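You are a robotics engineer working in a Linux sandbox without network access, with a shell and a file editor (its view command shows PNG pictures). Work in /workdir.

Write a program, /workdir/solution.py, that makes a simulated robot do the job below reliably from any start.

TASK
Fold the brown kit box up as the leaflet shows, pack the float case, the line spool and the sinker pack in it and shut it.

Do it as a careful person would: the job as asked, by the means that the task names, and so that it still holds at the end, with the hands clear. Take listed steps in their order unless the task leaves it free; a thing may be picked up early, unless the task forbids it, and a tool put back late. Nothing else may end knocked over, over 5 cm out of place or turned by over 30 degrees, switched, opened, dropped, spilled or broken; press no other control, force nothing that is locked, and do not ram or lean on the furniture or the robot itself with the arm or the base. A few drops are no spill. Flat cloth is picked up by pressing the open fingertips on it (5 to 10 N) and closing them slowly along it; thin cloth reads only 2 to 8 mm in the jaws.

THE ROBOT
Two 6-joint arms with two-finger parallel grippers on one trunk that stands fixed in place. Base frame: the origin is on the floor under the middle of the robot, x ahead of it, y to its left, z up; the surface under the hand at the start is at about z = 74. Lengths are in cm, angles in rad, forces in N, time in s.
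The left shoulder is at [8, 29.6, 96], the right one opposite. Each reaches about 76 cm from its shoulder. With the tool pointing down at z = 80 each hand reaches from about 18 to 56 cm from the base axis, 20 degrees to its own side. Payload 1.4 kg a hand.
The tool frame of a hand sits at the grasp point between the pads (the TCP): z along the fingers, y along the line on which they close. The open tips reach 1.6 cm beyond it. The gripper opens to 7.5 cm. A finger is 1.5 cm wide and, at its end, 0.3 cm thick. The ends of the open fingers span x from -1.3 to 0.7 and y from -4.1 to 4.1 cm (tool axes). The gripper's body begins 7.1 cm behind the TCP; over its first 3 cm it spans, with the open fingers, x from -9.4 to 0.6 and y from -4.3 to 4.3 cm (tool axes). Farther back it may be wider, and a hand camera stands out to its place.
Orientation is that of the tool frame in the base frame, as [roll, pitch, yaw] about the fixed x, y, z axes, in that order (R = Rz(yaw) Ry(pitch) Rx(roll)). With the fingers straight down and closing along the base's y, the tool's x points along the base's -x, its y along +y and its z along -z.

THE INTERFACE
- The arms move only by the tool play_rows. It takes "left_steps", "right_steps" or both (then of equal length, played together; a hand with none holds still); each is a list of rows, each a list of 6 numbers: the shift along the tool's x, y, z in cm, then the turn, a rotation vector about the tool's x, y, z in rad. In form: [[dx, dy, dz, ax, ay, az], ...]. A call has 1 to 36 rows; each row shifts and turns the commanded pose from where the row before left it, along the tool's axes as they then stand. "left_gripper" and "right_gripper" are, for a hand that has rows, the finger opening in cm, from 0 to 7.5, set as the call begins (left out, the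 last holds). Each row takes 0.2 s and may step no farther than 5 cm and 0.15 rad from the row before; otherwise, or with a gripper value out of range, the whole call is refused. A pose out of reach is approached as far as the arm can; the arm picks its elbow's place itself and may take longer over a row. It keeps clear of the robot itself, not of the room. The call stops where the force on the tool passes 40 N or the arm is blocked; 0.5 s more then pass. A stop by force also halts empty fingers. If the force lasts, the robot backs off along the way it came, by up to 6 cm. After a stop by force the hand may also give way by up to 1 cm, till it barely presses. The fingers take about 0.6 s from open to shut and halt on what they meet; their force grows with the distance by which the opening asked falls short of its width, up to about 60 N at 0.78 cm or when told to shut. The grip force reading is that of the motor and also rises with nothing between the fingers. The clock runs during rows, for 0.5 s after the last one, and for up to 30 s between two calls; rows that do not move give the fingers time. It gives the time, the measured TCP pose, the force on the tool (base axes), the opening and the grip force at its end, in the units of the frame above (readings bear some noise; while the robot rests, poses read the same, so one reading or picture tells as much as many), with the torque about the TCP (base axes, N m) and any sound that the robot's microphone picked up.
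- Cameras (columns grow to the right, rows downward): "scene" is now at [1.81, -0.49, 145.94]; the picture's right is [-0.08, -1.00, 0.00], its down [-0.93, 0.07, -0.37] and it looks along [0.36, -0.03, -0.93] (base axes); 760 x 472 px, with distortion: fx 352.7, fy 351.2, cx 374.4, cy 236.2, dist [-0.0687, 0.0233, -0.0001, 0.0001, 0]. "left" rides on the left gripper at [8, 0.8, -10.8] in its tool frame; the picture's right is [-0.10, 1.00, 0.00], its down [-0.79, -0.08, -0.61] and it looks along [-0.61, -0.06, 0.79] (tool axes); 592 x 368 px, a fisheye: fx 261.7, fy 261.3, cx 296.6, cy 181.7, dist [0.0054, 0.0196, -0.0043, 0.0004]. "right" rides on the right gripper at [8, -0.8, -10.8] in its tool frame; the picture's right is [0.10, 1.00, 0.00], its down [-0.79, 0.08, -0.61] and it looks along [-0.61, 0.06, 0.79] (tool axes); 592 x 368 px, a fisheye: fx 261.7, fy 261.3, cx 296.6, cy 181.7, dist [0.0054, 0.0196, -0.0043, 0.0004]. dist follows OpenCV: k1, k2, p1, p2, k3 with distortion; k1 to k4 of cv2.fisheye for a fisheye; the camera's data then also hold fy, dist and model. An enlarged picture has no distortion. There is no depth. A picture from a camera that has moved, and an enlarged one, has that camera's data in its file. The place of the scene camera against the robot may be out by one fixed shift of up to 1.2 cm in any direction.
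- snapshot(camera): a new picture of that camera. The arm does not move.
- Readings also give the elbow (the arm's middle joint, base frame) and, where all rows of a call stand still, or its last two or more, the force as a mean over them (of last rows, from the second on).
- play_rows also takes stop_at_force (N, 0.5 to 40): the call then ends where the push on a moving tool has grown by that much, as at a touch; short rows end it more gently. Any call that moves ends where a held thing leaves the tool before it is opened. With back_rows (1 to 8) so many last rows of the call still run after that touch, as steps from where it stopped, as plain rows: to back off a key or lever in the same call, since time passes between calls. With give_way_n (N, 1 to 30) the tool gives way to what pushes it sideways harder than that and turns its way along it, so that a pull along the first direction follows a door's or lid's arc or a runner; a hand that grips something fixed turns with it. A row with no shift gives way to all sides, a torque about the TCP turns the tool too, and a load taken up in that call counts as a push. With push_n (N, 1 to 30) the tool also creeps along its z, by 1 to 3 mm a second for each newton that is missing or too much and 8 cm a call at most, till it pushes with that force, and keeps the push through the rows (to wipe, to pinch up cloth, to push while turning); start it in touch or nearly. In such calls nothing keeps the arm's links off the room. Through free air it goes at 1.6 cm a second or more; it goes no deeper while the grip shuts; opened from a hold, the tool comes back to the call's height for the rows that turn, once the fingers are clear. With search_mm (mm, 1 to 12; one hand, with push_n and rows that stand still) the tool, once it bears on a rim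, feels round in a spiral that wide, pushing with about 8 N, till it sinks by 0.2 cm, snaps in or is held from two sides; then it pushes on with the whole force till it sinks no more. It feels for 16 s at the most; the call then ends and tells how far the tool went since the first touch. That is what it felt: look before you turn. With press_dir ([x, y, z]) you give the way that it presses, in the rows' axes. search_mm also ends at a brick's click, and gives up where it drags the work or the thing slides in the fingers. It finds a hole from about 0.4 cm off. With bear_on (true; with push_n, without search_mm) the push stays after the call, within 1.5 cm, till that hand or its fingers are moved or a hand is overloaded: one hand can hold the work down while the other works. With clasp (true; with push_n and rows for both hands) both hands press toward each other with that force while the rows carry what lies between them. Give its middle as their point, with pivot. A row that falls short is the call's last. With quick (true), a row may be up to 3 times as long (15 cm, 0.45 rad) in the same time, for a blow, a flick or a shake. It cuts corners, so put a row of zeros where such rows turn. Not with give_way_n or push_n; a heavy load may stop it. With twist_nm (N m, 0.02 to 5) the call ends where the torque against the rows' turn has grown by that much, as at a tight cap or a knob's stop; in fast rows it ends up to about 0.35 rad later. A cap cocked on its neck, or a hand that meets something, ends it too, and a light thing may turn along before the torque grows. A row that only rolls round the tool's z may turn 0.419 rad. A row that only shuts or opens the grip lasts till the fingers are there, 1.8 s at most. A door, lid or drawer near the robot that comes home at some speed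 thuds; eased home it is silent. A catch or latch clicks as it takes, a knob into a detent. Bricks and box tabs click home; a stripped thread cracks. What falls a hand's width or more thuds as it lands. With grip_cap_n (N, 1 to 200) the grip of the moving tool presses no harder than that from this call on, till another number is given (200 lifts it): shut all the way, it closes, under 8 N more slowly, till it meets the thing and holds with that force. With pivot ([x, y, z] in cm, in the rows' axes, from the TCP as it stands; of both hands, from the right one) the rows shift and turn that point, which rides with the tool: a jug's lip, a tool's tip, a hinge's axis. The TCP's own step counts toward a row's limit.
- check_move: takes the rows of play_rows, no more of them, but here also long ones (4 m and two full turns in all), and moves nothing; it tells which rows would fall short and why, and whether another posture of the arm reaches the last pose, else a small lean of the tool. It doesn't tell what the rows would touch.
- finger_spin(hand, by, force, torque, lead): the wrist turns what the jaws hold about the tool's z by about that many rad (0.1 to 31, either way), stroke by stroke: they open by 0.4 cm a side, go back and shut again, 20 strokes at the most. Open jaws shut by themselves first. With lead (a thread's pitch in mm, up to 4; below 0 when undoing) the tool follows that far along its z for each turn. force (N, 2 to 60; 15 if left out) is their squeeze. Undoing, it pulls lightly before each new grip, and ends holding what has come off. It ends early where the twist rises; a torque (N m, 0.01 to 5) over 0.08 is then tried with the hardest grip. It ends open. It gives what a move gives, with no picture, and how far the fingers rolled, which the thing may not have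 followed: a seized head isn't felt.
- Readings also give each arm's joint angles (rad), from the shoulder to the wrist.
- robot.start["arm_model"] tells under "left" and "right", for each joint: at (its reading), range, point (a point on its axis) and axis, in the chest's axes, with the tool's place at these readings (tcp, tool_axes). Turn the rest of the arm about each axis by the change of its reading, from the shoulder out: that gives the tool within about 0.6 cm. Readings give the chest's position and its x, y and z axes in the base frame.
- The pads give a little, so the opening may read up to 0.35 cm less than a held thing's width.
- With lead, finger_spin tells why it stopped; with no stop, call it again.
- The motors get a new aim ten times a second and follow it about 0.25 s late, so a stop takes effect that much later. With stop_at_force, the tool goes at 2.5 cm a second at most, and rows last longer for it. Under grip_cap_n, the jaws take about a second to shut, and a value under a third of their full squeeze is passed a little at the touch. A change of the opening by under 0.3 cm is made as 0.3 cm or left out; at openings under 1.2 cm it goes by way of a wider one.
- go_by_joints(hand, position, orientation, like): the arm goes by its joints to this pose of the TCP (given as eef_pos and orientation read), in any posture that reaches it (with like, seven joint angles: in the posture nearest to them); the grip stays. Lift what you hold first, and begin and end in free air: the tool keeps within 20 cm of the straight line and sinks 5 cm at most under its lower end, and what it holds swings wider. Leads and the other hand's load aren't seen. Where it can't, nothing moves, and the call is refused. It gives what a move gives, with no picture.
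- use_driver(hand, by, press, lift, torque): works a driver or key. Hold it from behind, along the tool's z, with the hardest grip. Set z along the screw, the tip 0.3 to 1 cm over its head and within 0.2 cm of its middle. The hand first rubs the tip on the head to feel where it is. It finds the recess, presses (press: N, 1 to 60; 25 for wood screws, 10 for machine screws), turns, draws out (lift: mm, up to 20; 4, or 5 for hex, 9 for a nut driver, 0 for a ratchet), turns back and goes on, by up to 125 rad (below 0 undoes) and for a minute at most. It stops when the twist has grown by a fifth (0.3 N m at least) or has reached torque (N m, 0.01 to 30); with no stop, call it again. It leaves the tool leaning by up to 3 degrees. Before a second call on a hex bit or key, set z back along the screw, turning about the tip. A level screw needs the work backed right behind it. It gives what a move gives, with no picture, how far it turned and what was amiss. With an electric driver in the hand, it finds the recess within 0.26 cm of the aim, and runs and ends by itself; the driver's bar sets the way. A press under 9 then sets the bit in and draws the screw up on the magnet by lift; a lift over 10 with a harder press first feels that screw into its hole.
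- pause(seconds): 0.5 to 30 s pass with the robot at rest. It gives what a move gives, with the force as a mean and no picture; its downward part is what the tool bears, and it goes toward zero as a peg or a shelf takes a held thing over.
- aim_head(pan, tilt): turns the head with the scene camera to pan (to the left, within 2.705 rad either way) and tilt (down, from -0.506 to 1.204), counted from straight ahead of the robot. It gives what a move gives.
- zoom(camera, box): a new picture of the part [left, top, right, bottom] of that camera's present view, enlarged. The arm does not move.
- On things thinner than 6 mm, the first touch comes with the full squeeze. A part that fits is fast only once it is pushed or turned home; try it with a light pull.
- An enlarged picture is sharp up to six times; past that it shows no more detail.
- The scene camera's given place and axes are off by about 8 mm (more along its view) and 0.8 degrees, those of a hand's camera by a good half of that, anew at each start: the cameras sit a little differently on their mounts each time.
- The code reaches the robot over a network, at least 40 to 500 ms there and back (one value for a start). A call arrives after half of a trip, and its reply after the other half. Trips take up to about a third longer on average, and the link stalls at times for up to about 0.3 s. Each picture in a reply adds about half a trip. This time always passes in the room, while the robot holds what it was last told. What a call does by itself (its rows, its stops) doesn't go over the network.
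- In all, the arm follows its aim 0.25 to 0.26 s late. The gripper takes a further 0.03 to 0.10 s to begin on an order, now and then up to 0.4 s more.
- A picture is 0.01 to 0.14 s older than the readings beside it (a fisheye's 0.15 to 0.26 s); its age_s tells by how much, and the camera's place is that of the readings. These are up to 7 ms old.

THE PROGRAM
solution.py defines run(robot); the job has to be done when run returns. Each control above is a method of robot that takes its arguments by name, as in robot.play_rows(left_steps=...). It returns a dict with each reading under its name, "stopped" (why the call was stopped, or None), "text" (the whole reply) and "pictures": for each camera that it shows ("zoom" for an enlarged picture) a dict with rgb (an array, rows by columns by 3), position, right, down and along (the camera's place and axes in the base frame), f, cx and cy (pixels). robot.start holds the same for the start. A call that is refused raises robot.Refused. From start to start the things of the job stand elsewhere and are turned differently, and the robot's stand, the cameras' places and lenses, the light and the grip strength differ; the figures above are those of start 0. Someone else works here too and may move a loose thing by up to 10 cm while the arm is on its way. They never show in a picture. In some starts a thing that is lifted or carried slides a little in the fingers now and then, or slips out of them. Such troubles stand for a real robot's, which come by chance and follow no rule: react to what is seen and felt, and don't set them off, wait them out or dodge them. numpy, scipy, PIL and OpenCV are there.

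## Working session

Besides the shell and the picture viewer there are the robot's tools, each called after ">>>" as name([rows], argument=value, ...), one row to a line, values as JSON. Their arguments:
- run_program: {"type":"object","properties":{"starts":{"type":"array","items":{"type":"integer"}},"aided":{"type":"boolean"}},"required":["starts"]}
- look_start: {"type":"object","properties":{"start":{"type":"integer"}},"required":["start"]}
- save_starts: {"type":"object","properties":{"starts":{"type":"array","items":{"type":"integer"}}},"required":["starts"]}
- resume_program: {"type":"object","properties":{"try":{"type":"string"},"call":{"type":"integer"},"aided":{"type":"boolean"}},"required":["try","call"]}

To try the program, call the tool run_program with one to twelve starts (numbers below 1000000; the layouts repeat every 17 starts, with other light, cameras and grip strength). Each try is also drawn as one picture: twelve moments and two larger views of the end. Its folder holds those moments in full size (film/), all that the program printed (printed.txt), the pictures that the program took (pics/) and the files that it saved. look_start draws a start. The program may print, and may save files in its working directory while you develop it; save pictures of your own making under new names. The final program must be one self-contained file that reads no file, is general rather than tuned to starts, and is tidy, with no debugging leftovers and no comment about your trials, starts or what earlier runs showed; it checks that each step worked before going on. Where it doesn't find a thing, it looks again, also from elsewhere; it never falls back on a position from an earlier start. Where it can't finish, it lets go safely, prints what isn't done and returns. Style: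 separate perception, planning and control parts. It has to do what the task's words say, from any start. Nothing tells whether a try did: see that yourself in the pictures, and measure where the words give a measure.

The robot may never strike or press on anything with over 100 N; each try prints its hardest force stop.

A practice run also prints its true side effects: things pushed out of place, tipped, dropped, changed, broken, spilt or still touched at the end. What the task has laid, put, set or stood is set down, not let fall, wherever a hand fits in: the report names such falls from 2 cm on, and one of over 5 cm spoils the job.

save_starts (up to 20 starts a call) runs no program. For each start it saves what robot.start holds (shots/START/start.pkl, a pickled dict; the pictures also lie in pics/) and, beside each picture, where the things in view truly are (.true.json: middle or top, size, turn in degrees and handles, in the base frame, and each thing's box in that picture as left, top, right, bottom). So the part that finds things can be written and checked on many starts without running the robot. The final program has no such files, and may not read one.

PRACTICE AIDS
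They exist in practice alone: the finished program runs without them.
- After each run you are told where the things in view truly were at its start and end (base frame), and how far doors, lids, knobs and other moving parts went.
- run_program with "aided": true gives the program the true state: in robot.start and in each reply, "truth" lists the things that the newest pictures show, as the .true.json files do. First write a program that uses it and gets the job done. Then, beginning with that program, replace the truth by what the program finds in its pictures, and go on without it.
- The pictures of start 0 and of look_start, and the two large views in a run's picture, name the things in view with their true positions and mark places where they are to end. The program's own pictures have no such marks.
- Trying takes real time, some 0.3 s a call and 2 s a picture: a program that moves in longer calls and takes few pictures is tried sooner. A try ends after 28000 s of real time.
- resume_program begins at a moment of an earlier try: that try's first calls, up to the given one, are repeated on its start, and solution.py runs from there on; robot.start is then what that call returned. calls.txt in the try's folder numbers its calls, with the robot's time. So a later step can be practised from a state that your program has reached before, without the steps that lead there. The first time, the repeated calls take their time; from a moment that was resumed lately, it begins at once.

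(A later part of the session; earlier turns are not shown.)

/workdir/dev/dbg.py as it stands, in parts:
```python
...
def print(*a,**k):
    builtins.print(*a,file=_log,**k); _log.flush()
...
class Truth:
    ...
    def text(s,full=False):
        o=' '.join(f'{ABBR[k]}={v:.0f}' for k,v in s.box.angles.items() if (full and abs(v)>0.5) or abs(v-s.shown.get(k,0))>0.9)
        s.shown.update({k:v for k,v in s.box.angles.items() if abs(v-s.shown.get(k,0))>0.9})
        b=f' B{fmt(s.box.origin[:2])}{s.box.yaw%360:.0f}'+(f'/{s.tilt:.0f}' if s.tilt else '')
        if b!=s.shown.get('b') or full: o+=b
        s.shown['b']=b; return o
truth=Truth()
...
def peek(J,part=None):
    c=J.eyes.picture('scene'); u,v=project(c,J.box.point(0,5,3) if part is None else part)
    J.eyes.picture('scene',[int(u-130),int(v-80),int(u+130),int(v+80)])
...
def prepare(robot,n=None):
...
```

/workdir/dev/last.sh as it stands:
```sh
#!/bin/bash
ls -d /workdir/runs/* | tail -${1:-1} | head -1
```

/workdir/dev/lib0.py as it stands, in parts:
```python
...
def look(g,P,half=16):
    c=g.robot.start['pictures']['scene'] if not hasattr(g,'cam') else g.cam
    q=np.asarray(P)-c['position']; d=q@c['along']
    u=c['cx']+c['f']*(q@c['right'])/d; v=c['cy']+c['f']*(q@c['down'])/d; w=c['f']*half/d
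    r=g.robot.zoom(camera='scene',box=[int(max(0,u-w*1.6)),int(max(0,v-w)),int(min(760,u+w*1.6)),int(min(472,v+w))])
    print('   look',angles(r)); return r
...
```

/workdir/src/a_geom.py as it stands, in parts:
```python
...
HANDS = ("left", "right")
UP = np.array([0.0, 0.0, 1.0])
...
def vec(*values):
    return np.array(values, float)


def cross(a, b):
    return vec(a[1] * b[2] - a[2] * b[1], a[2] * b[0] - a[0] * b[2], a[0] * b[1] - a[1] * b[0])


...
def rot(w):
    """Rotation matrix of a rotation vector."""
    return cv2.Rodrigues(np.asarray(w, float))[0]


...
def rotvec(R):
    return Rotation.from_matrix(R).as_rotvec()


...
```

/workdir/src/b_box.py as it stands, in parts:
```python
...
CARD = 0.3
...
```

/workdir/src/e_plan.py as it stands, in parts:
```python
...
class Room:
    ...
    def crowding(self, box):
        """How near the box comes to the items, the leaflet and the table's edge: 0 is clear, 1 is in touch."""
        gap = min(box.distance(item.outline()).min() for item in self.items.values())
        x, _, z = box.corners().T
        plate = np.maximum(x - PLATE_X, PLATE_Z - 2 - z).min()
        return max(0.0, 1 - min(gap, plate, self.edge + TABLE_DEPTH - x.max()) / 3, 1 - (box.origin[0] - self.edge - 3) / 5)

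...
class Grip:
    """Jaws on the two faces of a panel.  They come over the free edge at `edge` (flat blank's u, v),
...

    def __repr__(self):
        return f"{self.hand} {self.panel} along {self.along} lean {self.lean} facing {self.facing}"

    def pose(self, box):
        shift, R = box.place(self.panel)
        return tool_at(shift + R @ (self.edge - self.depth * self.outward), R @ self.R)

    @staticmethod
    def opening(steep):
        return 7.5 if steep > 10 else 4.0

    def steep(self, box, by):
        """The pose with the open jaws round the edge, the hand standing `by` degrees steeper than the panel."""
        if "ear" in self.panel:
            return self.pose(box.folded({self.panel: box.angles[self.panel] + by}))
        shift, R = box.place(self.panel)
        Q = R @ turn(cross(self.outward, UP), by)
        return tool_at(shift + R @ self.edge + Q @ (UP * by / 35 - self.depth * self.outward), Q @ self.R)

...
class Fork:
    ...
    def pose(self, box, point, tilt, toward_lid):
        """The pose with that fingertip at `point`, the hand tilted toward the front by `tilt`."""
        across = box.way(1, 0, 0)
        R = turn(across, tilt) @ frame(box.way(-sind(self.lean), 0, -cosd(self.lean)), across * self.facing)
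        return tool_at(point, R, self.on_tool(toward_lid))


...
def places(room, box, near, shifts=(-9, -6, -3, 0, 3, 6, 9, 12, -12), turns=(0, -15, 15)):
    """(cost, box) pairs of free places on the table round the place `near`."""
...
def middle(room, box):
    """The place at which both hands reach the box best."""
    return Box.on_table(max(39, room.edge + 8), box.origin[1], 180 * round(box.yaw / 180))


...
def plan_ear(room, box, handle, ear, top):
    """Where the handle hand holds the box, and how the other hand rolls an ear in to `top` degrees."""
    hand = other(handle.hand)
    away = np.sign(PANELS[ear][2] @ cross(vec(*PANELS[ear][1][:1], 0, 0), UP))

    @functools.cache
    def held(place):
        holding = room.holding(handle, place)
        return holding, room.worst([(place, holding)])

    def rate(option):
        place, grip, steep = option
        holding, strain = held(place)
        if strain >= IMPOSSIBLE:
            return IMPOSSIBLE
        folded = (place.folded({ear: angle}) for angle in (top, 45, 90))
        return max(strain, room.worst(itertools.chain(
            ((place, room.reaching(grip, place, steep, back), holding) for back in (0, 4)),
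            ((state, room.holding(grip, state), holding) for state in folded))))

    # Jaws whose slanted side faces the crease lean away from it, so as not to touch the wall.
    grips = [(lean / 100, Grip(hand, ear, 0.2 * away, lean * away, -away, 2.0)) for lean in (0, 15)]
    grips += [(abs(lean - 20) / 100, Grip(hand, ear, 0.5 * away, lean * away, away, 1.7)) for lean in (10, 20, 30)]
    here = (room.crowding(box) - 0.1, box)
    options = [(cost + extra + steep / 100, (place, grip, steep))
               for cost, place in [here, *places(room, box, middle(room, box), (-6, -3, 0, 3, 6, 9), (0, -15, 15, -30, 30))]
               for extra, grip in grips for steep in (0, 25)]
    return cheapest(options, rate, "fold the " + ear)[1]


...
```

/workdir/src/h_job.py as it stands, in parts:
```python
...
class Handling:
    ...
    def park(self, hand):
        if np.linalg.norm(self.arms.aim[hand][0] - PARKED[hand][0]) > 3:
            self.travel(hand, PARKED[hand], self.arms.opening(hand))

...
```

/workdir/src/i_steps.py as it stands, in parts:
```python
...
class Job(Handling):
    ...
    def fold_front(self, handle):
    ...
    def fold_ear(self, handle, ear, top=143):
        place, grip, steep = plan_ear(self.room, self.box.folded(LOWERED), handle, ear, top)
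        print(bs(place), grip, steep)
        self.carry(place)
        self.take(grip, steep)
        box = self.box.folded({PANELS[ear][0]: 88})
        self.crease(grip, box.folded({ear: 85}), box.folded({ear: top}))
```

```bash
cd /workdir; cat src/i_steps.py dev/dbg.py dev/x7.py dev/x6.py
```

```text
# ======================================================================================
# Control: the steps of the job
# ======================================================================================

class Job(Handling):

    def calibrate(self):
        """Look at the flat blank from many sides, to learn the arms' errors."""
        arms, sightings = self.arms, []
        for hand in HANDS:
            for pose in plan_views(self.room, self.box, hand):
                self.travel(hand, pose, 7.5)
                seen, points = fit_box(self.eyes.picture(hand), self.box)
                if points > 60:
                    sightings.append((hand, arms.reading(hand), arms.joints(hand), seen))
            self.park(hand)
        calibration, self.box, misfits = calibrate(arms.kinematics, sightings, self.box)
        arms.recalibrate(calibration)
        print('cal', misfits.round(1), self.box.origin - truth.box.origin, self.box.yaw - truth.box.yaw)
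        print('CAL', [calibration[hand].errors.round(4).tolist() for hand in HANDS])

    def pressing(self, hand, R, box, force, height=CARD):
        tip = lowest_tip(R)
        return self.arms.pushing(hand, tool_at(box.point(0, 0, height), R, tip), force, tip)

    def hold_down(self, hand, R, place=None):
        """Press on the middle of the base, after sliding the box to `place`."""
        arms, high = self.arms, 3 if self.box.angles["side+"] < 20 else 6
        self.travel(hand, self.pressing(hand, R, self.box, 0 * UP, high), 0)
        self.look(hand)
        arms.follow(hand, [self.pressing(hand, R, self.box, 0 * UP, height) for height in (high, 3, 1.8, 0.9, 0.5)])
        if place and np.linalg.norm(place.origin - self.box.origin) > 1.5:
            force = 4 * unit(place.origin - self.box.origin) - 10 * UP
            arms.go(hand, self.pressing(hand, R, self.box, -10 * UP), rows=3)
            arms.go(hand, self.pressing(hand, R, place, force), step=1.0)
            self.box = place
        arms.go(hand, self.pressing(hand, R, self.box, -22 * UP), rows=4)

    def let_up(self, hand, R):
        self.arms.follow(hand, [self.pressing(hand, R, self.box, 0 * UP, height) for height in (0.5, 2, 5)])

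    def lift_end(self, lift, hold=0.0):
        arms, hand = self.arms, lift.fork.hand
        self.travel(hand, lift.pose(self.box, 0, 1, 4), lift.OPENING)
        self.look(hand)
        box = self.box

        def lifting(angle, along, across, beyond=0.0):
            R = lift.bent(box, angle).place(PANELS[lift.PANEL][0])[1]
            return arms.pushing(hand, lift.pose(box, angle, beyond), R @ vec(0, -lift.END * along, across), lift.on_tool)

        arms.follow(hand, [lift.pose(box, 0, 1, height) for height in (4, 2.5, 1.2, 0.5)] + [lifting(0, 0, -3, 1)] * 2)
        arms.go(hand, lifting(0, 9, -3), rows=6)
        arms.go(hand, lifting(0, 8, 0), rows=2)
        for part in np.array_split(np.r_[0.5, 1, 2, 3, np.linspace(5, lift.TOP, 20)], 4):
            arms.follow(hand, [lifting(angle, *lift.push(angle)) for angle in part])
        if hold:
            arms.robot.pause(seconds=hold)
        arms.follow(hand, [lifting(angle, lift.push(angle)[0] / 2, 0) for angle in np.linspace(lift.TOP, lift.LET_GO + 2, 8)]
                    + [lift.pose(box, lift.LET_GO, 1.5), lift.pose(box, lift.LET_GO, 1.5, 4)])
        self.box = lift.bent(box, lift.LET_GO)

    def raise_lid(self):
        """Hold the base down and lift the lid by the flap's cut edge, till it stays clear of the table."""
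        place, R, lift = plan_lid_lift(self.room, self.box)
        print(bs(place), lift.fork)
        self.hold_down(other(lift.fork.hand), R, place)
        self.lift_end(lift)
        self.let_up(other(lift.fork.hand), R)

    def roll_over(self, way):
        arms, hand = self.arms, way.fork.hand
        self.travel(hand, way.pose(self.box, 0, 3), way.OPENING)
        self.look(hand)
        box = self.box

        def pushing(share):
            normal = way.bent(box, share).place("inner")[1][:, 2]
            force = np.interp(share, (0, 0.3, 0.9, 1.2, 2), (0, 2, 4, 8, 11))
            return arms.pushing(hand, way.pose(box, share), force * normal, way.on_tool)

        arms.follow(hand, [way.pose(box, 0, off) for off in (3, 2, 1)])
        for part in np.array_split(np.linspace(0, 2, 24), 6):
            arms.follow(hand, [pushing(share) for share in part])
        self.look(hand)
        for tilt, height, opening in ((30, 3.6, 4.2), (20, 3.0, 3.8), (10, 2.6, 3.4), (0, 2.3, 3.0)):
            arms.go(hand, arms.pushing(hand, way.astride(box, tilt, height, opening), box.way(0, 2, -7)), rows=3, grip=opening)
        self.look(hand)
        for opening in (2.0, 1.3, 0):
            arms.go(hand, way.astride(box, 0, 2.3, max(opening, 1)), rows=3, grip=opening)
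        arms.hold_still(hand, 2)
        arms.hold_still(hand, 2, grip=3.5)
        arms.go(hand, way.astride(box, 0, 9, 1))

    def fold_front(self, handle):
        hand = other(handle.hand)
        box = self.box.folded(LOWERED)
        options = [(cost + self.room.worst([(place, self.room.holding(handle, place))]), place)
                   for cost, place in places(self.room, box, middle(self.room, box), (-6, -3, 0, 3, 6))]
        place, R, fork = plan_front(self.room, box, hand, options)
        print(bs(place), fork)
        self.carry(place, place.folded({"lid": 12, "flap": 32}))
        self.release(handle.hand)
        self.look()
        self.hold_down(handle.hand, R)
        self.lift_end(FrontLift(fork), 4)
        self.look()
        self.roll_over(RollOver(fork))
        self.let_up(handle.hand, R)

    def take_handle(self):
        grip, steep = cheapest(handle_options(lid_hand(self.box)),
                               lambda option: rate_taking(self.room, self.box, *option), "take the flap")[1]
        print(grip, steep)
        self.take(grip, steep)
        return grip

    def fold_side_wall(self, handle, side):
        panel = SIDE[side]
        place, grip, steep, up, down = plan_side_wall(self.room, self.box.folded(CARRIED), handle, side)
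        print(bs(place), grip, up, steep, down)
        self.carry(place, place.rolled(side, up))
        self.take(grip, steep)
        upright = place.rolled(side, (up + down) / 2).folded({panel: 85})
        self.crease(grip, upright, place.rolled(side, down).folded({panel: OVERFOLD}))
        self.carry(place.folded({panel: 85}))

    def crease(self, grip, rest, over):
        """Fold the pinched panel by way of `rest` to `over`, let the crease set, come back and let go."""
        self.carry(rest, over)
        self.arms.robot.pause(seconds=7)
        self.carry(rest)
        self.release(grip.hand)

    def fold_ear(self, handle, ear, top=143):
        place, grip, steep = plan_ear(self.room, self.box.folded(LOWERED), handle, ear, top)
        print(bs(place), grip, steep)
        self.carry(place)
        self.take(grip, steep)
        box = self.box.folded({PANELS[ear][0]: 88})
        self.crease(grip, box.folded({ear: 85}), box.folded({ear: top}))

# ---- development only
import builtins, pickle
np.set_printoptions(precision=2, suppress=True, linewidth=200)
_log=open('log.txt','w')
def print(*a,**k):
    builtins.print(*a,file=_log,**k); _log.flush()
def fmt(v,n=1): return '['+' '.join(f'{x:.{n}f}' for x in v)+']'
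TRUE={'right side':'side+','left side':'side-','right front ear':'front ear+','left front ear':'front ear-','right back ear':'back ear+','left back ear':'back ear-',
 'front wall':'front','wall top':'top','inner wall':'inner','back wall':'back','lid':'lid','lid flap':'flap','right lid wing':'wing+','left lid wing':'wing-'}
ABBR={'side+':'s+','side-':'s-','front ear+':'fe+','front ear-':'fe-','back ear+':'be+','back ear-':'be-','front':'F','top':'T','inner':'I','back':'B','lid':'L','flap':'fl','wing+':'w+','wing-':'w-'}
class Truth:
    def __init__(s): s.box=Box.on_table(0,0,0); s.tilt=0; s.items={}; s.shown={}
    def take(s,r):
        for t in r.get('truth',[]):
            n=t['name'].replace('brown kit box ','')
            if n in TRUE: s.box.angles[TRUE[n]]=t['now']
            elif n=='brown kit box': s.box=Box.on_table(*t['centre'][:2],t['yaw'],s.box.angles); s.tilt=t['tilt']; s.z=t['centre'][2]
            else: s.items[n]=t
        P=[];Q=[]; flat=Box((0,0,0),np.eye(3),s.box.angles)
        for t in r.get('truth',[]):
            n=t['name'].replace('brown kit box ','')
            if n in TRUE and PANELS[TRUE[n]][0] in ('base','side+','side-'):
                P.append(flat.on_panel(TRUE[n],*PANELS[TRUE[n]][1])); Q.append(t['pivot'])
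            elif n=='brown kit box': P.append(vec(0,0,.15)); Q.append(t['centre'])
        if len(P)>3:
            P=np.array(P);Q=np.array(Q,float); R=Rotation.align_vectors(Q-Q.mean(0),P-P.mean(0))[0].as_matrix()
            o=Q.mean(0)-R@P.mean(0)
            s.box=Box(o,R,s.box.angles) if s.tilt>0.7 or o[2]>74.15 else Box.on_table(*o[:2],Box(o,R).yaw,s.box.angles)
        else: s.box=Box(s.box.origin,s.box.R,s.box.angles)
    def text(s,full=False):
        o=' '.join(f'{ABBR[k]}={v:.0f}' for k,v in s.box.angles.items() if (full and abs(v)>0.5) or abs(v-s.shown.get(k,0))>0.9)
        s.shown.update({k:v for k,v in s.box.angles.items() if abs(v-s.shown.get(k,0))>0.9})
        b=f' B{fmt(s.box.origin[:2])}{s.box.yaw%360:.0f}'+(f'/{s.tilt:.0f}' if s.tilt else '')
        if b!=s.shown.get('b') or full: o+=b
        s.shown['b']=b; return o
truth=Truth()
class Spy:
    """wraps the robot: logs each call"""
    def __init__(s,robot):
        s.r=robot; s.start=dict(robot.start); s.Refused=robot.Refused; s.n=0; s.quiet=False; truth.take(s.start)
        if 'arm_model' not in s.start: s.start.update({k:START0[k] for k in ('arm_model','chest axes','chest position')})
    def __getattr__(s,name):
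        def call(**k):
            r=getattr(s.r,name)(**k); s.n+=1; truth.take(r)
            if name=='play_rows' and not s.quiet:
                o=f"#{s.n} {r['clock']:.0f}s"
                for h in HANDS:
                    if h+'_steps' in k:
                        s.A.reply=r; p,R=s.A.pose(h); b=truth.box
                        o+=f" {h[0]}{fmt(b.local(p+1.6*R[:,2]))} F{fmt(-b.R.T@r[h+'_ft_force'],0)} w{r[h+'_gripper_width']:.1f}/{r[h+'_finger_force']:.0f}"
                ex=[l[:90] for l in r['text'].split('\n') if 'out of reach' not in l and not l.startswith(('stopped','left_','right_','chest','head','clock','left joints','right joints','stops so','truth'))]
                print(o,truth.text(),*ex)
            bad=[l for l in r['text'].split('\n') if 'out of reach' in l or l.startswith('stopped')]
            if bad: print('   !!',s.n,*[l[:400] for l in bad],*[fmt(r[h+'_joint angles'],2) for h in HANDS if h+'_steps' in k])
            return r
        return call
def bs(b): return f'({b.origin[0]:.0f},{b.origin[1]:.0f},{b.yaw%360:.0f})'
def peek(J,part=None):
    c=J.eyes.picture('scene'); u,v=project(c,J.box.point(0,5,3) if part is None else part)
    J.eyes.picture('scene',[int(u-130),int(v-80),int(u+130),int(v+80)])
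def aided_look(J,hand='scene',*a,**k):
    c=J.eyes.picture(hand); t=truth.box
    pickle.dump((hand,c,(J.box.origin,J.box.R,J.box.angles),(t.origin,t.R,dict(t.angles)),J.arms.robot.n),open(f'look{J.arms.robot.n:03d}.pkl','wb'))
    J.box=Box(t.origin,t.R,t.angles)
def prepare(robot,n=None):
    J=Job(Spy(robot)); A=J.arms; A.robot.A=A; Job.look=aided_look
    if n is None:
        n=int(np.argmin([np.linalg.norm(truth.box.origin[:2]-np.array(c)) for c in CENTRES]))
    J.room=Room(A.kinematics,EDGE[n],{k:Item(k,*v) for k,v in zip(Item.SIZES,ITEMS[n])})
    for k,t in truth.items.items():
        if k in Item.SIZES and t['centre'][2]<75: J.room.items[k]=Item(k,*t['centre'][:2],t['yaw'])
    J.box=Box(truth.box.origin,truth.box.R,truth.box.angles); J.n=n
    if n in CALS: A.recalibrate({h:Calibration(A.kinematics[h],np.array(x)) for h,x in zip(HANDS,CALS[n])})
    return J
_calibrate=calibrate
def calibrate(kin,sightings,box): return _calibrate(kin,sightings,box,(0.01,0.01,1e-4))
def run(robot):
    try: job(robot)
    except Exception:
        import traceback; print(*[l.strip()[:110] for l in traceback.format_exc().split('\n')[-40:] if l.startswith('  File') or not l.startswith(' ')][-7:],sep='\n')
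    print('END',truth.text(True))
def job(robot):
    J=prepare(robot,3); A=J.arms
    g=J.grips['right']=Grip('right','flap',0,0,1)
    A.robot.quiet=True
    for ear in ('back ear+','back ear-'): J.fold_ear(g,ear); J.look(); print(A.robot.n,truth.text(True))
    A.robot.quiet=False
    J.fold_front(g)
    for h in HANDS: J.park(h)
    J.look(); peek(J)
def job(robot):
    J=prepare(robot); A=J.arms
    A.robot.quiet=True
    for h in HANDS: J.park(h)
    if J.n not in CALS: J.calibrate()
    A.robot.quiet=False
    J.raise_lid(); J.look()
    g=J.take_handle()
    for side in (1,-1): J.fold_side_wall(g,side)
```

```bash
cd /workdir; cat src/c_vision.py src/d_kin.py; cat dev/off.py dev/b.sh dev/data.py | cut -c1-600; ls start0/pics shots | head -40
```

```text
# ======================================================================================
# Perception: cameras, and fitting the box model to a picture
# ======================================================================================

def project(camera, points):
    """Pixel coordinates of points in the base frame."""
    q = np.asarray(points, float) - camera["position"]
    x, y, z = q @ camera["right"], q @ camera["down"], q @ camera["along"]
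    k = camera.get("dist")
    if camera.get("model") == "fisheye":
        r = np.hypot(x, y) + 1e-12
        t = np.arctan2(r, z)
        scale = t * np.polyval([*k[::-1], 1], t * t) / r
    else:
        scale = 1 / np.maximum(z, 1e-3)
        if camera.get("model") == "radial":
            scale = scale * np.polyval([k[4], k[1], k[0], 1], np.minimum((x * x + y * y) * scale ** 2, 2.5))
    return np.stack([camera["cx"] + camera["f"] * x * scale,
                     camera["cy"] + camera.get("fy", camera["f"]) * y * scale], -1)


def sample(image, uv):
    return map_coordinates(image, [uv[..., 1], uv[..., 0]], order=1, mode="nearest")


def _panel_rims(spacing=0.5):
    """Points along the rims of both faces of each panel: panel's number, point, direction."""
    rows = []
    for i, (*_, outline) in enumerate(PANELS.values()):
        for a, b in zip(outline, np.roll(outline, -1, 0)):
            length = np.linalg.norm(b - a)
            if length > 0.9:
                rows += [(i, *(a + (b - a) * t / length), z, *((b - a) / length), 0)
                         for t in np.linspace(0.3, length - 0.3, int(length / spacing)) for z in (0, CARD)]
    rows = np.array(rows)
    return rows[:, 0].astype(int), rows[:, 1:4], rows[:, 4:]


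RIM_PANEL, RIM_POINT, RIM_WAY = _panel_rims()


def cast(box, eye, targets):
    """First hit of the rays from `eye` through `targets`: panel (-1: none), face, ray parameter."""
    panel, face, depth = np.full(len(targets), -1), np.zeros(len(targets), int), np.full(len(targets), np.inf)
    for i, (name, (t, R)) in enumerate(box.placements.items()):
        normals, offsets = SOLIDS[name]
        rate = (targets - eye) @ (R @ normals.T) + 1e-12
        reach = (offsets - normals @ (R.T @ (eye - t))) / rate
        entering = np.where(rate < 0, reach, -np.inf)
        enter, leave = entering.max(1), np.where(rate > 0, reach, np.inf).min(1)
        hit = (enter < leave) & (enter > 0) & (enter < depth)
        panel[hit], face[hit], depth[hit] = i, np.minimum(entering.argmax(1), 2)[hit], enter[hit]
    return panel, face, depth


def rim_points(box, which=slice(None), flat=RIM_POINT):
    shifts, turns = (np.array(x)[RIM_PANEL[which]] for x in zip(*box.placements.values()))
    return shifts + np.einsum("nij,nj->ni", turns, flat[which])


def silhouette(box, camera):
    """Rim points that stand against the background: their numbers, pixels and outward normals."""
    eye, points = camera["position"], rim_points(box)
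    across = np.cross(rim_points(box, flat=RIM_POINT + RIM_WAY) - points, points - eye)
    across /= np.linalg.norm(across, axis=1)[:, None] + 1e-9
    one, two = (cast(box, eye, points + s * 0.04 * across)[0] for s in (1, -1))
    across *= np.where(one < 0, 1, -1)[:, None]
    keep = np.flatnonzero(((one < 0) != (two < 0)) & (cast(box, eye, points + 0.35 * across)[0] < 0))
    uv = project(camera, points[keep])
    way = project(camera, rim_points(box, keep, RIM_POINT + 0.05 * RIM_WAY)) - uv
    normal = way[:, ::-1] * (1, -1) / (np.linalg.norm(way, axis=1)[:, None] + 1e-9)
    normal *= np.sign((normal * (project(camera, points[keep] + 0.05 * across[keep]) - uv)).sum(1))[:, None]
    height, width = camera["rgb"].shape[:2]
    inside = (uv > 4).all(1) & (uv < (width - 5, height - 5)).all(1)
    return keep[inside], uv[inside], normal[inside]


def fit_box(camera, box, spread=None, shift=1.0, tilt=0.1, reaches=(40, 20, 10, 5, 3, 3)):
    """Fit the box to a picture, in the frame in which that picture's camera is given."""
    spread = spread or {}
    rgb = camera["rgb"].astype(np.float32)
    redness = cv2.GaussianBlur(rgb[..., 0] - rgb[..., 1], (0, 0), 0.8)
    light = cv2.GaussianBlur(rgb.sum(2), (0, 0), 0.8) + 20
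    pivot = camera["position"] + camera["along"] * np.linalg.norm(box.origin - camera["position"])
    sigma = np.r_[[shift] * 3, [tilt] * 3, list(spread.values())]

    def moved(x):
        R = rot(x[3:6])
        angles = dict(box.angles, **{name: box.angles[name] + d for name, d in zip(spread, x[6:])})
        return Box(pivot + R @ (box.origin - pivot) + x[:3], R @ box.R, angles)

    x = np.zeros(len(sigma))
    for reach in reaches:
        which, uv, normal = silhouette(moved(x), camera)
        steps = np.arange(-reach - 2, reach + 2.01, 0.5)
        line = uv[:, None] + steps[None, :, None] * normal[:, None]
        red = sample(redness, line)
        hue = red / sample(light, line)
        drop = red[:, 2:-6] - red[:, 6:-2]
        score = np.where((hue[:, :-8] > 0.025) & (hue[:, 8:] < -0.02), drop, 0) * np.exp(-0.5 * (steps[4:-4] / reach) ** 2)
        i, k = np.arange(len(uv)), np.clip(score.argmax(1), 1, score.shape[1] - 2)
        a, b, c = drop[i, k - 1], drop[i, k], drop[i, k + 1]
        offset = steps[4:-4][k] + 0.25 * np.clip((a - c) / (a - 2 * b + c - 1e-6), -1, 1)
        good = score.max(1) > 6
        which, seen, normal = which[good], (uv + offset[:, None] * normal)[good], normal[good]
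        noise = max(0.5, reach / 6)

        def misfit(x):
            return np.r_[((project(camera, rim_points(moved(x), which)) - seen) * normal).sum(1) / noise, x / sigma]

        result = least_squares(misfit, x, x_scale=sigma, loss="soft_l1" if reach > 8 else "cauchy", max_nfev=12)
        x = result.x
    return moved(x), int((abs(result.fun[:len(which)]) < 2).sum())


# ======================================================================================
# Planning: kinematics
# ======================================================================================

class Kinematics:
    """One arm: a base joint, three parallel pitch joints, a wrist yaw and a roll."""

    JOINTS = [0, 1, 3, 4, 5, 6]
    STIFFNESS = vec(80, 80, 80, 10, 10, 10) * 100     # N cm / rad

    def __init__(self, start, hand):
        model, chest = start["arm_model"][hand], np.array(start["chest axes"]).T
        origin = np.array(start["chest position"])
        self.limits = self.ranges = np.array(model["range"])[self.JOINTS]
        self.points = np.array(model["point"])[self.JOINTS] @ chest.T + origin
        self.axes = np.array([unit(chest @ a) for a in np.array(model["axis"])[self.JOINTS]])
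        self.tool = (chest @ model["tcp"] + origin,
                     Rotation.from_matrix(chest @ np.array(model["tool_axes"]).T).as_matrix())
        self.tool, self.points, self.axes = self.chain(-np.array(model["at"])[self.JOINTS])
        self.wrist = self.points[4] + self.axes[4] * (self.axes[4] @ (self.points[5] - self.points[4]))
        ahead = unit(cross(self.axes[1], UP))
        self.plane = np.column_stack([ahead, cross(UP, ahead), UP])
        self.in_plane = [complex(*((p - self.points[0]) @ self.plane)[[2, 0]]) for p in (*self.points[1:4], self.wrist)]

    def chain(self, q):
        """Tool pose, and a point and the direction of each joint's axis."""
        R, t, points, axes = np.eye(3), np.zeros(3), np.zeros((6, 3)), np.zeros((6, 3))
        for i in range(6):
            points[i], axes[i] = R @ self.points[i] + t, R @ self.axes[i]
            step = rot(axes[i] * q[i])
            R, t = step @ R, step @ (t - points[i]) + points[i]
        return (R @ self.tool[0] + t, R @ self.tool[1]), points, axes

    def pose(self, q):
        return self.chain(q)[0]

    def solve(self, pose):
        """Elbow-up joint angles of a tool pose, and their least distance from a limit (rad)."""
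        D = pose[1] @ self.tool[1].T
        wrist = pose[0] + D @ (self.wrist - self.tool[0]) - self.points[0]
        F = self.plane
        x, y, z = wrist @ F
        heading = np.arctan2(y, x)
        M = rot(-UP * heading) @ F.T @ D @ F
        s = np.sign(self.axes[4] @ F[:, 0])
        yaw = np.arccos(np.clip(M[1, 1], -1, 1))
        pitch, roll = np.arctan2(s * M[0, 1], s * M[2, 1]), np.arctan2(s * M[1, 0], -s * M[1, 2])
        shoulder, elbow, joint, centre = self.in_plane
        upper, fore = elbow - shoulder, joint - elbow
        span = complex(z, np.hypot(x, y)) - (centre - joint) * np.exp(1j * pitch) - shoulder
        cosine = (abs(span) ** 2 - abs(upper) ** 2 - abs(fore) ** 2) / (2 * abs(upper) * abs(fore))
        bend = np.arccos(np.clip(cosine, -1, 1))
        q2 = bend - np.angle(fore / upper)
        q1 = np.angle(span / (upper + fore * np.exp(1j * q2)))
        q = vec(heading * np.sign(self.axes[0] @ UP), q1, q2, pitch - q1 - q2, yaw, roll)
        q = (q + np.pi) % (2 * np.pi) - np.pi
        room = min((q - self.limits[:, 0]).min(), (self.limits[:, 1] - q).min())
        return q, min(room, 2 * (0.97 - cosine))

    def offset(self, pose, q, by):
        """The tool pose `pose`, which belongs to the joint angles `q`, with the joints turned on by `by`."""
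        before, after = self.pose(q), self.pose(q + by)
        return pose[0] + after[0] - before[0], after[1] @ before[1].T @ pose[1]

    def pushing(self, pose, force, at=None):
        """The aim under which the soft arm stands at `pose` and exerts `force` at `at`."""
        q, _ = self.solve(pose)
        _, points, axes = self.chain(q)
        at = pose[0] + 1.6 * pose[1][:, 2] if at is None else at
        return self.offset(pose, q, np.cross(axes, at - points) @ force / self.STIFFNESS)


class Calibration:
    """An arm's errors: the zeros of its joints, and the shift and turn of its camera on the mount."""

    SPREAD = np.repeat([0.02, 0.05, 0.35, 0.006], 3)
    CAMERA = vec(8, 0, -10.8)

    def __init__(self, kinematics, errors=np.zeros(12)):
        self.kinematics, self.errors, self.zeros = kinematics, errors, errors[:6]

    def view(self, read, joints):
        """The motion (shift, rotation) that takes what the camera sees at these readings to where it is."""
        p, R = self.kinematics.offset(read, joints, self.zeros)
        D = R @ rot(self.errors[9:]) @ read[1].T
        return p + R @ (self.CAMERA + self.errors[6:9]) - D @ (read[0] + read[1] @ self.CAMERA), D


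def calibrate(kinematics, sightings, box, doubt=(2, 2, 0.03)):
    """Both arms' calibrations and the box's place, from (hand, read pose, joints, box as seen) sightings."""
    def unpack(x):
        arms = {hand: Calibration(kinematics[hand], x[12 * i:12 * i + 12]) for i, hand in enumerate(HANDS)}
        return arms, box.moved((*x[24:26], 0), rot(UP * x[26]))

    def misfit(x):
        arms, place = unpack(x)
        rows = []
        for hand, read, joints, seen in sightings:
            shift, D = arms[hand].view(read, joints)
            near = vec(*box.local(read[0])[:2], 0)
            rows += [(shift + D @ seen.point(*near) - place.point(*near)) / 0.15,
                     np.degrees(rotvec(D @ seen.R @ place.R.T)) / 0.4]
        return np.concatenate(rows + [x / spread])

    spread = np.r_[Calibration.SPREAD, Calibration.SPREAD, doubt]
    result = least_squares(misfit, 0 * spread, x_scale=spread, loss="soft_l1", max_nfev=15)
    return (*unpack(result.x), np.linalg.norm(result.fun[:-len(spread)].reshape(-1, 6), axis=1))
# offline import of the library
import glob,pickle,sys,json,time
src=''.join(open(f).read() for f in sorted(glob.glob('/workdir/src/[a-z]_*.py')))
exec(src)
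np.set_printoptions(precision=2, suppress=True, linewidth=200)
def start(n): return pickle.load(open(f'/workdir/shots/{n}/start.pkl','rb'))
class Fake:
    def __init__(s,n): s.start=start(n)
def things(n): return {t['name']:t for f in glob.glob(f'/workdir/shots/{n}/pics/*.true.json') for t in json.load(open(f))['things']}
EDGE=[18,30,19,25,36,25,30,25,31,17,31,18,19,28,18,25,24]
def setup(n):
    T=things(n); b=T['brown kit box']; A=Arms(Fake(n))
    room=Room(A.kinematics,EDGE[n],{k:Item(k,*T[k]['centre'][:2],T[k]['yaw']) for k in Item.SIZES})
    return A,room,Box.on_table(*b['centre'][:2],b['yaw'])
def bs(b): return f'({b.origin[0]:.0f},{b.origin[1]:.0f},{b.yaw%360:.0f})'
#!/bin/bash
cd /workdir; cat src/[a-z]_*.py dev/start0.py dev/data.py dev/dbg.py "$@" > solution.py; python3 -c "import ast;ast.parse(open('solution.py').read())"
EDGE=[18, 30, 19, 25, 36, 25, 30, 25, 31, 17, 31, 18, 19, 28, 18, 25, 24]
CENTRES=[[31.6, 10.2], [51.3, 1.3], [39.8, 14.8], [42.4, -0.3], [51.6, 6.1], [45.3, -7.2], [49.7, 7.3], [44.1, 4.5], [51.2, 12.1], [32.7, 14.6], [47.5, 0.7], [34.6, 5.1], [34.9, -3.6], [45.9, 1.1], [37.2, 13.1], [45.2, -8.1], [45.5, 18.1]]
ITEMS=[[[36.0, 37.2, -15.0], [48.9, 38.9, -88.0], [33.6, -32.0, -76.0]], [[47.9, 36.2, -22.0], [61.2, 34.4, -76.0], [52.6, -32.9, -75.0]], [[35.1, 45.5, -11.0], [54.0, 44.6, -86.0], [39.2, -22.9, -73.0]], [[44.1, 27.2, 6.0], [57.7, 24.4, -103.0], [47.7, -41.4, -96.0]], [[54.2, 30.9, -3.0], [65.9, 33.4, -83.0], [55.4, -36.6, -61.0]], [[43.6, 26.4, 9.0], [55.2, 28.2, -95.0], [43.3, -42.4, -85.0]], [[46.3, 35.5, 3.0], [60.4, 37.1, -72.0], [48.4, -32.1, -73.0]], [[43.7, 31.5, -9.0], [58.1, 31.3, -105.0], [47.6, -36.5, -89.0]], [[49.0, 35.9, 14.0], [61.7, 38.6, -75.0], [51.8, -31.8, -78.0]], [[34.5
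CALS={}
CALS[3]=[[-0.0006, 0.0102, 0.001, -0.0047, 0.0137, -0.0355, -0.24, -0.2584, 0.424, -0.0019, -0.0067, 0.0012], [-0.0067, 0.0043, -0.0061, 0.0091, -0.0072, -0.0722, -0.085, 0.5135, 0.2292, 0.0012, -0.0091, -0.0017]]
shots:
0
1
10
11
12
13
14
15
16
2
3
4
5
6
7
8
9

start0/pics:
000_left.json
000_left.png
000_right.json
000_right.png
000_scene.json
000_scene.png
```

```bash
cd /workdir; ls runs/035_start3 runs/035_start3/film; ls tmp pics | head -80; cat shots/3/pics/000_scene.true.json | head -c 5000
```

```text
runs/035_start3:
calls.txt
film
film.png
log.txt
look003.pkl
look012.pkl
pics
printed.txt
solution.py

runs/035_start3/film:
00_228s.png
01_228s.png
02_228s.png
03_228s.png
04_228s.png
05_245s.png
06_245s.png
07_257s.png
08_257s.png
09_257s.png
10_259s.png
11_259s.png
pics:

tmp:
a.png
b.png
log.txt
m0.png
m1.png
m2.png
o1
o2
{"time_s": 0.0, "things": [{"name": "brown kit box", "centre": [42.4, -0.3, 74.1], "size": [17.3, 16.3, 0.3], "yaw": 169.0, "tilt": 0, "foot_top_z": [74.0, 74.3], "box": [350, 245, 445, 335]}, {"name": "float case", "centre": [44.1, 27.2, 74.9], "size": [12.5, 4.2, 1.8], "yaw": 6.0, "tilt": 0, "foot_top_z": [74.0, 75.8], "box": [262, 242, 289, 293]}, {"name": "brown kit box inside", "top": [42.4, -0.4, 74.3], "size": [14.6, 12.6], "yaw": 169.0}, {"name": "line spool", "centre": [57.7, 24.4, 74.8], "size": [5.4, 5.4, 1.7], "yaw": -103.0, "tilt": 0, "foot_top_z": [74.0, 75.7], "box": [289, 209, 313, 231]}, {"name": "sinker pack", "centre": [47.7, -41.4, 74.9], "size": [5.8, 4.4, 1.8], "yaw": -96.0, "tilt": 0, "foot_top_z": [74.0, 75.8], "box": [575, 268, 605, 291]}, {"name": "brown kit box right back ear", "centre": [29.3, -8.5, 74.1], "handles": [[29.3, -10.7, 74.1]], "moves": "turns", "axis": [-0.98, 0.2, 0.0], "pivot": [29.8, -5.7, 74.1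], "now": 0.0, "shut_open": [90.0, 0.0], "box": [420, 335, 455, 363]}, {"name": "brown kit box back wall", "centre": [40.3, -10.8, 74.1], "moves": "turns", "axis": [-0.98, 0.2, 0.0], "pivot": [40.8, -8.3, 74.1], "now": -0.0, "shut_open": [90.0, 0.0], "box": [428, 263, 468, 342]}, {"name": "brown kit box right lid wing", "centre": [28.2, -19.1, 74.1], "handles": [[26.5, -19.9, 74.1]], "moves": "turns", "axis": [0.2, 0.98, 0.0], "pivot": [30.2, -19.2, 74.1], "now": 0.0, "shut_open": [90.0, 0.0], "box": [456, 340, 529, 380]}, {"name": "brown kit box right side", "centre": [31.4, 2.0, 74.1], "moves": "turns", "axis": [0.2, 0.98, 0.0], "pivot": [33.9, 1.5, 74.1], "now": 0.0, "shut_open": [90.0, 0.0], "box": [343, 313, 426, 358]}, {"name": "brown kit box lid", "centre": [38.2, -20.8, 74.1], "moves": "turns", "axis": [-0.98, 0.2, 0.0], "pivot": [39.8, -13.3, 74.1], "now": 0.0, "shut_open": [90.0, 0.0], "box": [453, 270, 538, 363]}, {"name": "brown kit box left back ear", "centre": [51.3, -13.0, 74.1], "handles": [[49.8, -14.9, 74.1]], "moves": "turns", "axis": [-0.98, 0.2, 0.0], "pivot": [51.9, -10.2, 74.1], "now": 0.0, "shut_open": [90.0, 0.0], "box": [444, 253, 470, 269]}, {"name": "brown kit box left lid wing", "centre": [48.1, -23.1, 74.1], "handles": [[49.4, -24.6, 74.1]], "moves": "turns", "axis": [-0.2, -0.98, 0.0], "pivot": [46.3, -22.4, 74.1], "now": 0.0, "shut_open": [90.0, 0.0], "box": [471, 267, 534, 288]}, {"name": "brown kit box lid flap", "centre": [36.3, -30.3, 74.1], "handles": [[36.0, -31.7, 74.1]], "moves": "turns", "axis": [-0.98, 0.2, 0.0], "pivot": [36.7, -28.3, 74.1], "now": 0.0, "shut_open": [90.0, 0.0], "box": [532, 290, 557, 360]}, {"name": "brown kit box left side", "centre": [53.4, -2.5, 74.1], "moves": "turns", "axis": [-0.2, -0.98, 0.0], "pivot": [50.9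, -2.0, 74.1], "now": 0.0, "shut_open": [90.0, 0.0], "box": [376, 229, 446, 263]}, {"name": "brown kit box right front ear", "centre": [33.6, 12.5, 74.1], "handles": [[34.4, 14.6, 74.1]], "moves": "turns", "axis": [0.98, -0.2, 0.0], "pivot": [32.9, 9.6, 74.1], "now": -0.0, "shut_open": [90.0, 0.0], "box": [317, 306, 351, 334]}, {"name": "brown kit box front wall", "centre": [44.5, 10.2, 74.1], "moves": "turns", "axis": [0.98, -0.2, 0.0], "pivot": [44.0, 7.7, 74.1], "now": -0.0, "shut_open": [90.0, 0.0], "box": [326, 240, 375, 313]}]}
```

View /workdir/start0/pics/000_scene.png

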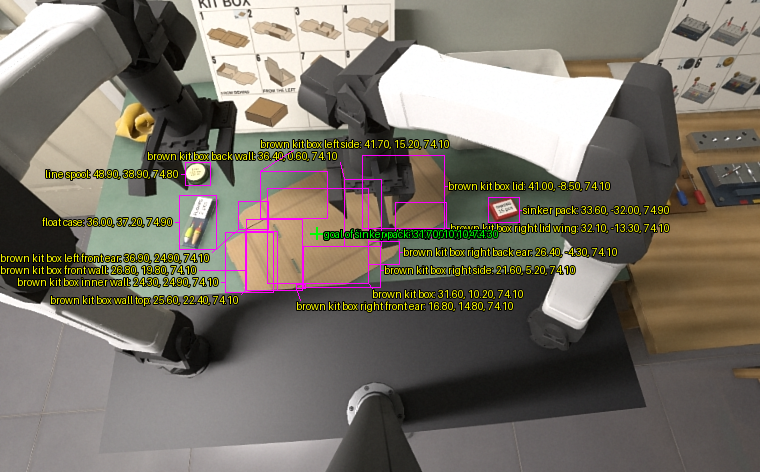

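View /workdir/runs/035_start3/film.png

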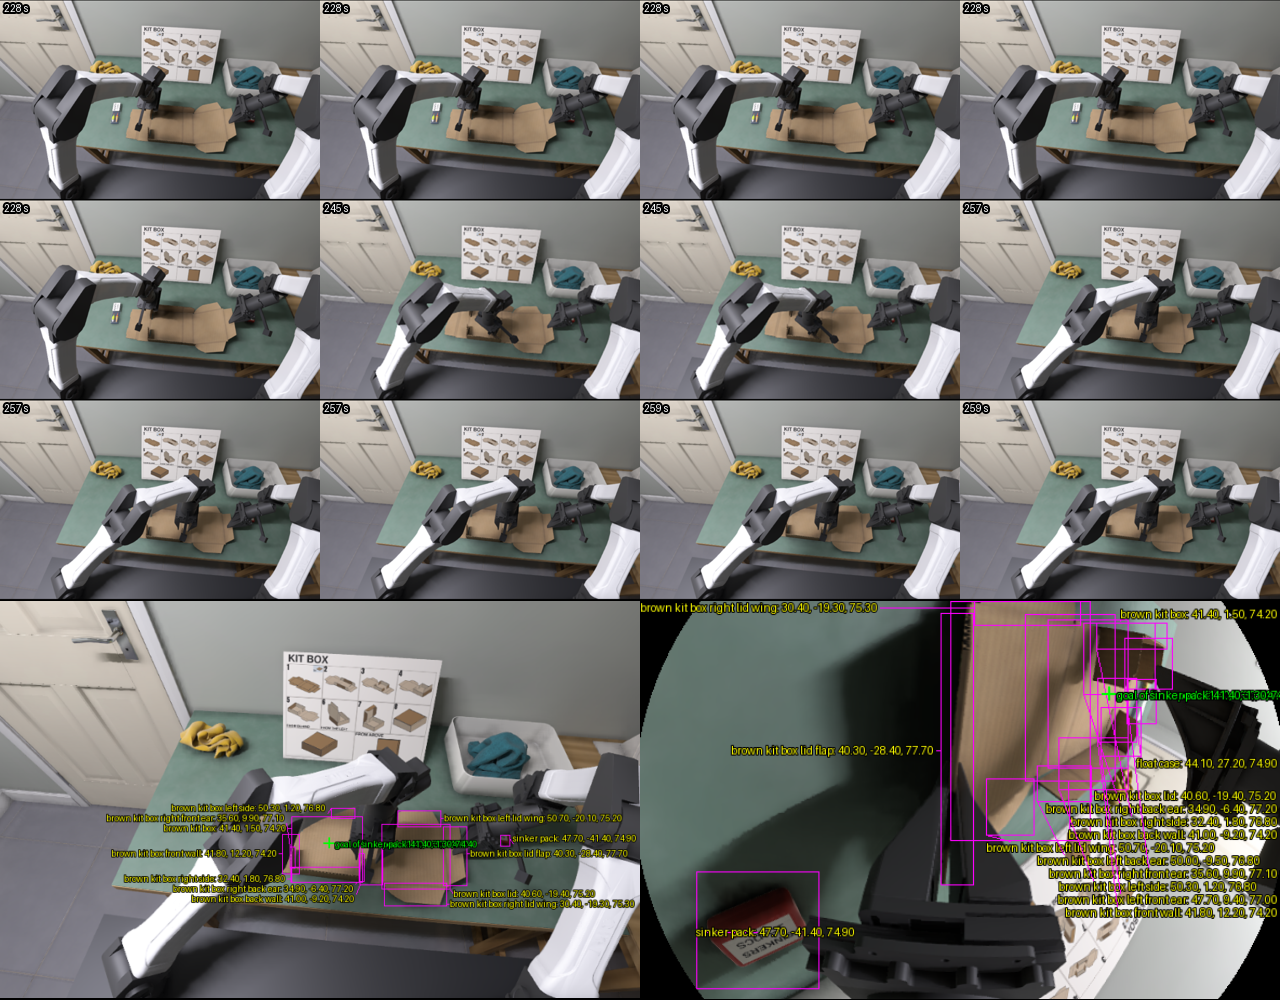

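```bash
cd /workdir; python3 - <<'E'
import re
p='src/e_plan.py'; s=open(p).read()
s=s.replace('''    here = (room.crowding(box) - 0.1, box)
    options = [(cost + extra + steep / 100, (place, grip, steep))
               for cost, place in [here, *places(room, box, middle(room, box), (-6, -3, 0, 3, 6, 9), (0, -15, 15, -30, 30))]
''','''    options = [(cost + extra + steep / 100, (place, grip, steep))
               for cost, place in places(room, box, middle(room, box), (-6, -3, 0, 3, 6, 9), (0, -15, 15, -30, 30))
''')
s=s.replace('''    @staticmethod
    def opening(steep):
        return 7.5 if steep > 10 else 4.0
''','''    def settle(self, box, pose):
        """Note where on the panel the jaws have really closed."""
        shift, R = box.place(self.panel)
        tip, fingers = R.T @ (pose[0] + 1.6 * pose[1][:, 2] - shift), R.T @ pose[1][:, 2]
        self.edge = vec(*tip[:2], CARD / 2) + self.depth * self.outward
        self.R = rot(UP * np.arctan2(cross(self.R[:, 2], fingers)[2], self.R[:, 2] @ fingers)) @ self.R

    @staticmethod
    def opening(steep):
        return 7.5 if steep > 10 else 4.0
''')
open(p,'w').write(s)
E
cat > dev/x7.py <<'E'
def job(robot):
    J=prepare(robot,3); A=J.arms
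    g=J.grips['right']=Grip('right','flap',0,0,1)
    g.settle(J.box,A.pose('right')); print('grip',g.edge,np.degrees(rotvec(g.R.T@Grip('right','flap',0,0,1).R)))
    A.robot.quiet=True
    for ear in ('back ear-',): J.fold_ear(g,ear); J.look(); print(A.robot.n,truth.text(True))
    A.robot.quiet=False
    J.fold_front(g)
    for h in HANDS: J.park(h)
    J.look(); peek(J)
E
dev/b.sh dev/x7.py; sed -n 108,116p runs/035_start3/calls.txt | cut -c1-150
```

```text
108 252.2 s pause
109 255.2 s play_rows
110 256.2 s play_rows
111 257.4 s play_rows
112 257.4 s snapshot
113 258.6 s play_rows
```

>>> resume_program(try="035_start3", call=112, aided=true)

```text
start 3: the program ran to its end; ended at 257 s after 0 calls; force stops 0; side effects: kit box flap is still touched; picture: runs/036_start3/film.png
truly, at the start (base frame, cm): brown kit box middle [42.4, -0.3, 74.1], turned 169.0 degrees; float case middle [44.1, 27.2, 74.9], turned 6.0 degrees; brown kit box inside top [42.4, -0.4, 74.3], turned 169.0 degrees; line spool middle [57.7, 24.4, 74.8], turned -103.0 degrees; sinker pack middle [47.7, -41.4, 74.9], turned -96.0 degrees; brown kit box right back ear middle [29.3, -8.5, 74.1], turned to 0.0 degrees (shut 90.0, open 0.0); brown kit box back wall middle [40.3, -10.8, 74.1], turned to -0.0 degrees (shut 90.0, open 0.0); brown kit box right lid wing middle [28.2, -19.1, 74.1], turned to 0.0 degrees (shut 90.0, open 0.0); brown kit box right side middle [31.4, 2.0, 74.1], turned to 0.0 degrees (shut 90.0, open 0.0); brown kit box lid middle [38.2, -20.8, 74.1], turned to 0.0 degrees (shut 90.0, open 0.0); brown kit box left back ear middle [51.3, -13.0, 74.1], turned to 0.0 degrees (shut 90.0, open 0.0); brown kit box left lid wing middle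 [48.1, -23.1, 74.1], turned to 0.0 degrees (shut 90.0, open 0.0); brown kit box lid flap middle [36.3, -30.3, 74.1], turned to 0.0 degrees (shut 90.0, open 0.0); brown kit box left side middle [53.4, -2.5, 74.1], turned to 0.0 degrees (shut 90.0, open 0.0); brown kit box right front ear middle [33.6, 12.5, 74.1], turned to -0.0 degrees (shut 90.0, open 0.0); brown kit box front wall middle [44.5, 10.2, 74.1], turned to -0.0 degrees (shut 90.0, open 0.0)
truly, at the end (base frame, cm): brown kit box middle [40.6, 1.2, 74.2], turned 179.0 degrees; float case middle [44.1, 27.2, 74.9], turned 6.0 degrees; brown kit box inside top [40.6, 1.1, 74.4], turned 179.0 degrees; line spool middle [57.7, 24.4, 74.8], turned -103.0 degrees; sinker pack middle [47.7, -41.4, 74.9], turned -96.0 degrees; brown kit box lid flap middle [39.9, -28.6, 78.2], turned to 36.4 degrees (shut 90.0, open 0.0); brown kit box right back ear middle [34.2, -6.7, 77.2], turned to 84.6 degrees (shut 90.0, open 0.0); brown kit box lid middle [40.1, -19.6, 75.4], turned to 10.6 degrees (shut 90.0, open 0.0); brown kit box back wall middle [40.3, -9.5, 74.2], turned to -1.7 degrees (shut 90.0, open 0.0); brown kit box right side middle [31.6, 1.5, 76.8], turned to 82.2 degrees (shut 90.0, open 0.0); brown kit box right lid wing middle [29.9, -19.7, 75.5], turned to 1.4 degrees (shut 90.0, open 0.0); brown kit box left lid wing middle [50.2, -20.2, 75.4], turned to -0.0 degrees (shut 90.0, open 0.0); brown kit box left back ear middle [49.3, -9.6, 76.8], turned to -1.0 degrees (shut 90.0, open 0.0); brown kit box right front ear middle [34.7, 9.5, 77.1], turned to 83.8 degrees (shut 90.0, open 0.0); brown kit box left side middle [49.5, 1.0, 76.8], turned to 83.8 degrees (shut 90.0, open 0.0); brown kit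 box left front ear middle [46.8, 9.2, 77.0], turned to 84.0 degrees (shut 90.0, open 0.0)
truly, parts that move: brown kit box right back ear turns from 90 (shut) to 0 (open) degrees: 0 at the start, -1.4 to 143.4 on the way, 84.6 at the end; brown kit box back wall turns from 90 (shut) to 0 (open) degrees: -0 at the start, -2 to -0 on the way, -1.7 at the end; brown kit box right lid wing turns from 90 (shut) to 0 (open) degrees: 0 at the start, 0 to 1.4 on the way, 1.4 at the end; brown kit box right side turns from 90 (shut) to 0 (open) degrees: 0 at the start, 0 to 86.6 on the way, 82.2 at the end; brown kit box lid turns from 90 (shut) to 0 (open) degrees: 0 at the start, 0 to 28.3 on the way, 10.6 at the end; brown kit box left back ear turns from 90 (shut) to 0 (open) degrees: 0 at the start, -1 to 0 on the way, -1 at the end; brown kit box left lid wing turns from 90 (shut) to 0 (open) degrees: 0 at the start, 0 to 0 on the way, -0 at the end; brown kit box lid flap turns from 90 (shut) to 0 (open) degrees: 0 at the start, 0 to 38.9 on the way, 36.4 at the end
```

```bash
cd /workdir; D=$(dev/last.sh); grep -v ^CAL $D/log.txt | cut -c1-170
```

```text
grip [ 0.23 33.09  0.15] [ 0.   -0.27  0.  ]
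File "solution.py", line 1337, in run
File "solution.py", line 1346, in job
File "solution.py", line 1247, in fold_ear
File "solution.py", line 907, in plan_ear
File "solution.py", line 580, in cheapest
<run_path>.Trouble: no way to fold the back ear-

END B=-2 L=11 fl=36 s+=82 w+=1 fe+=84 be+=85 s-=84 fe-=84 be-=-1 B[40.6 1.2]179
```

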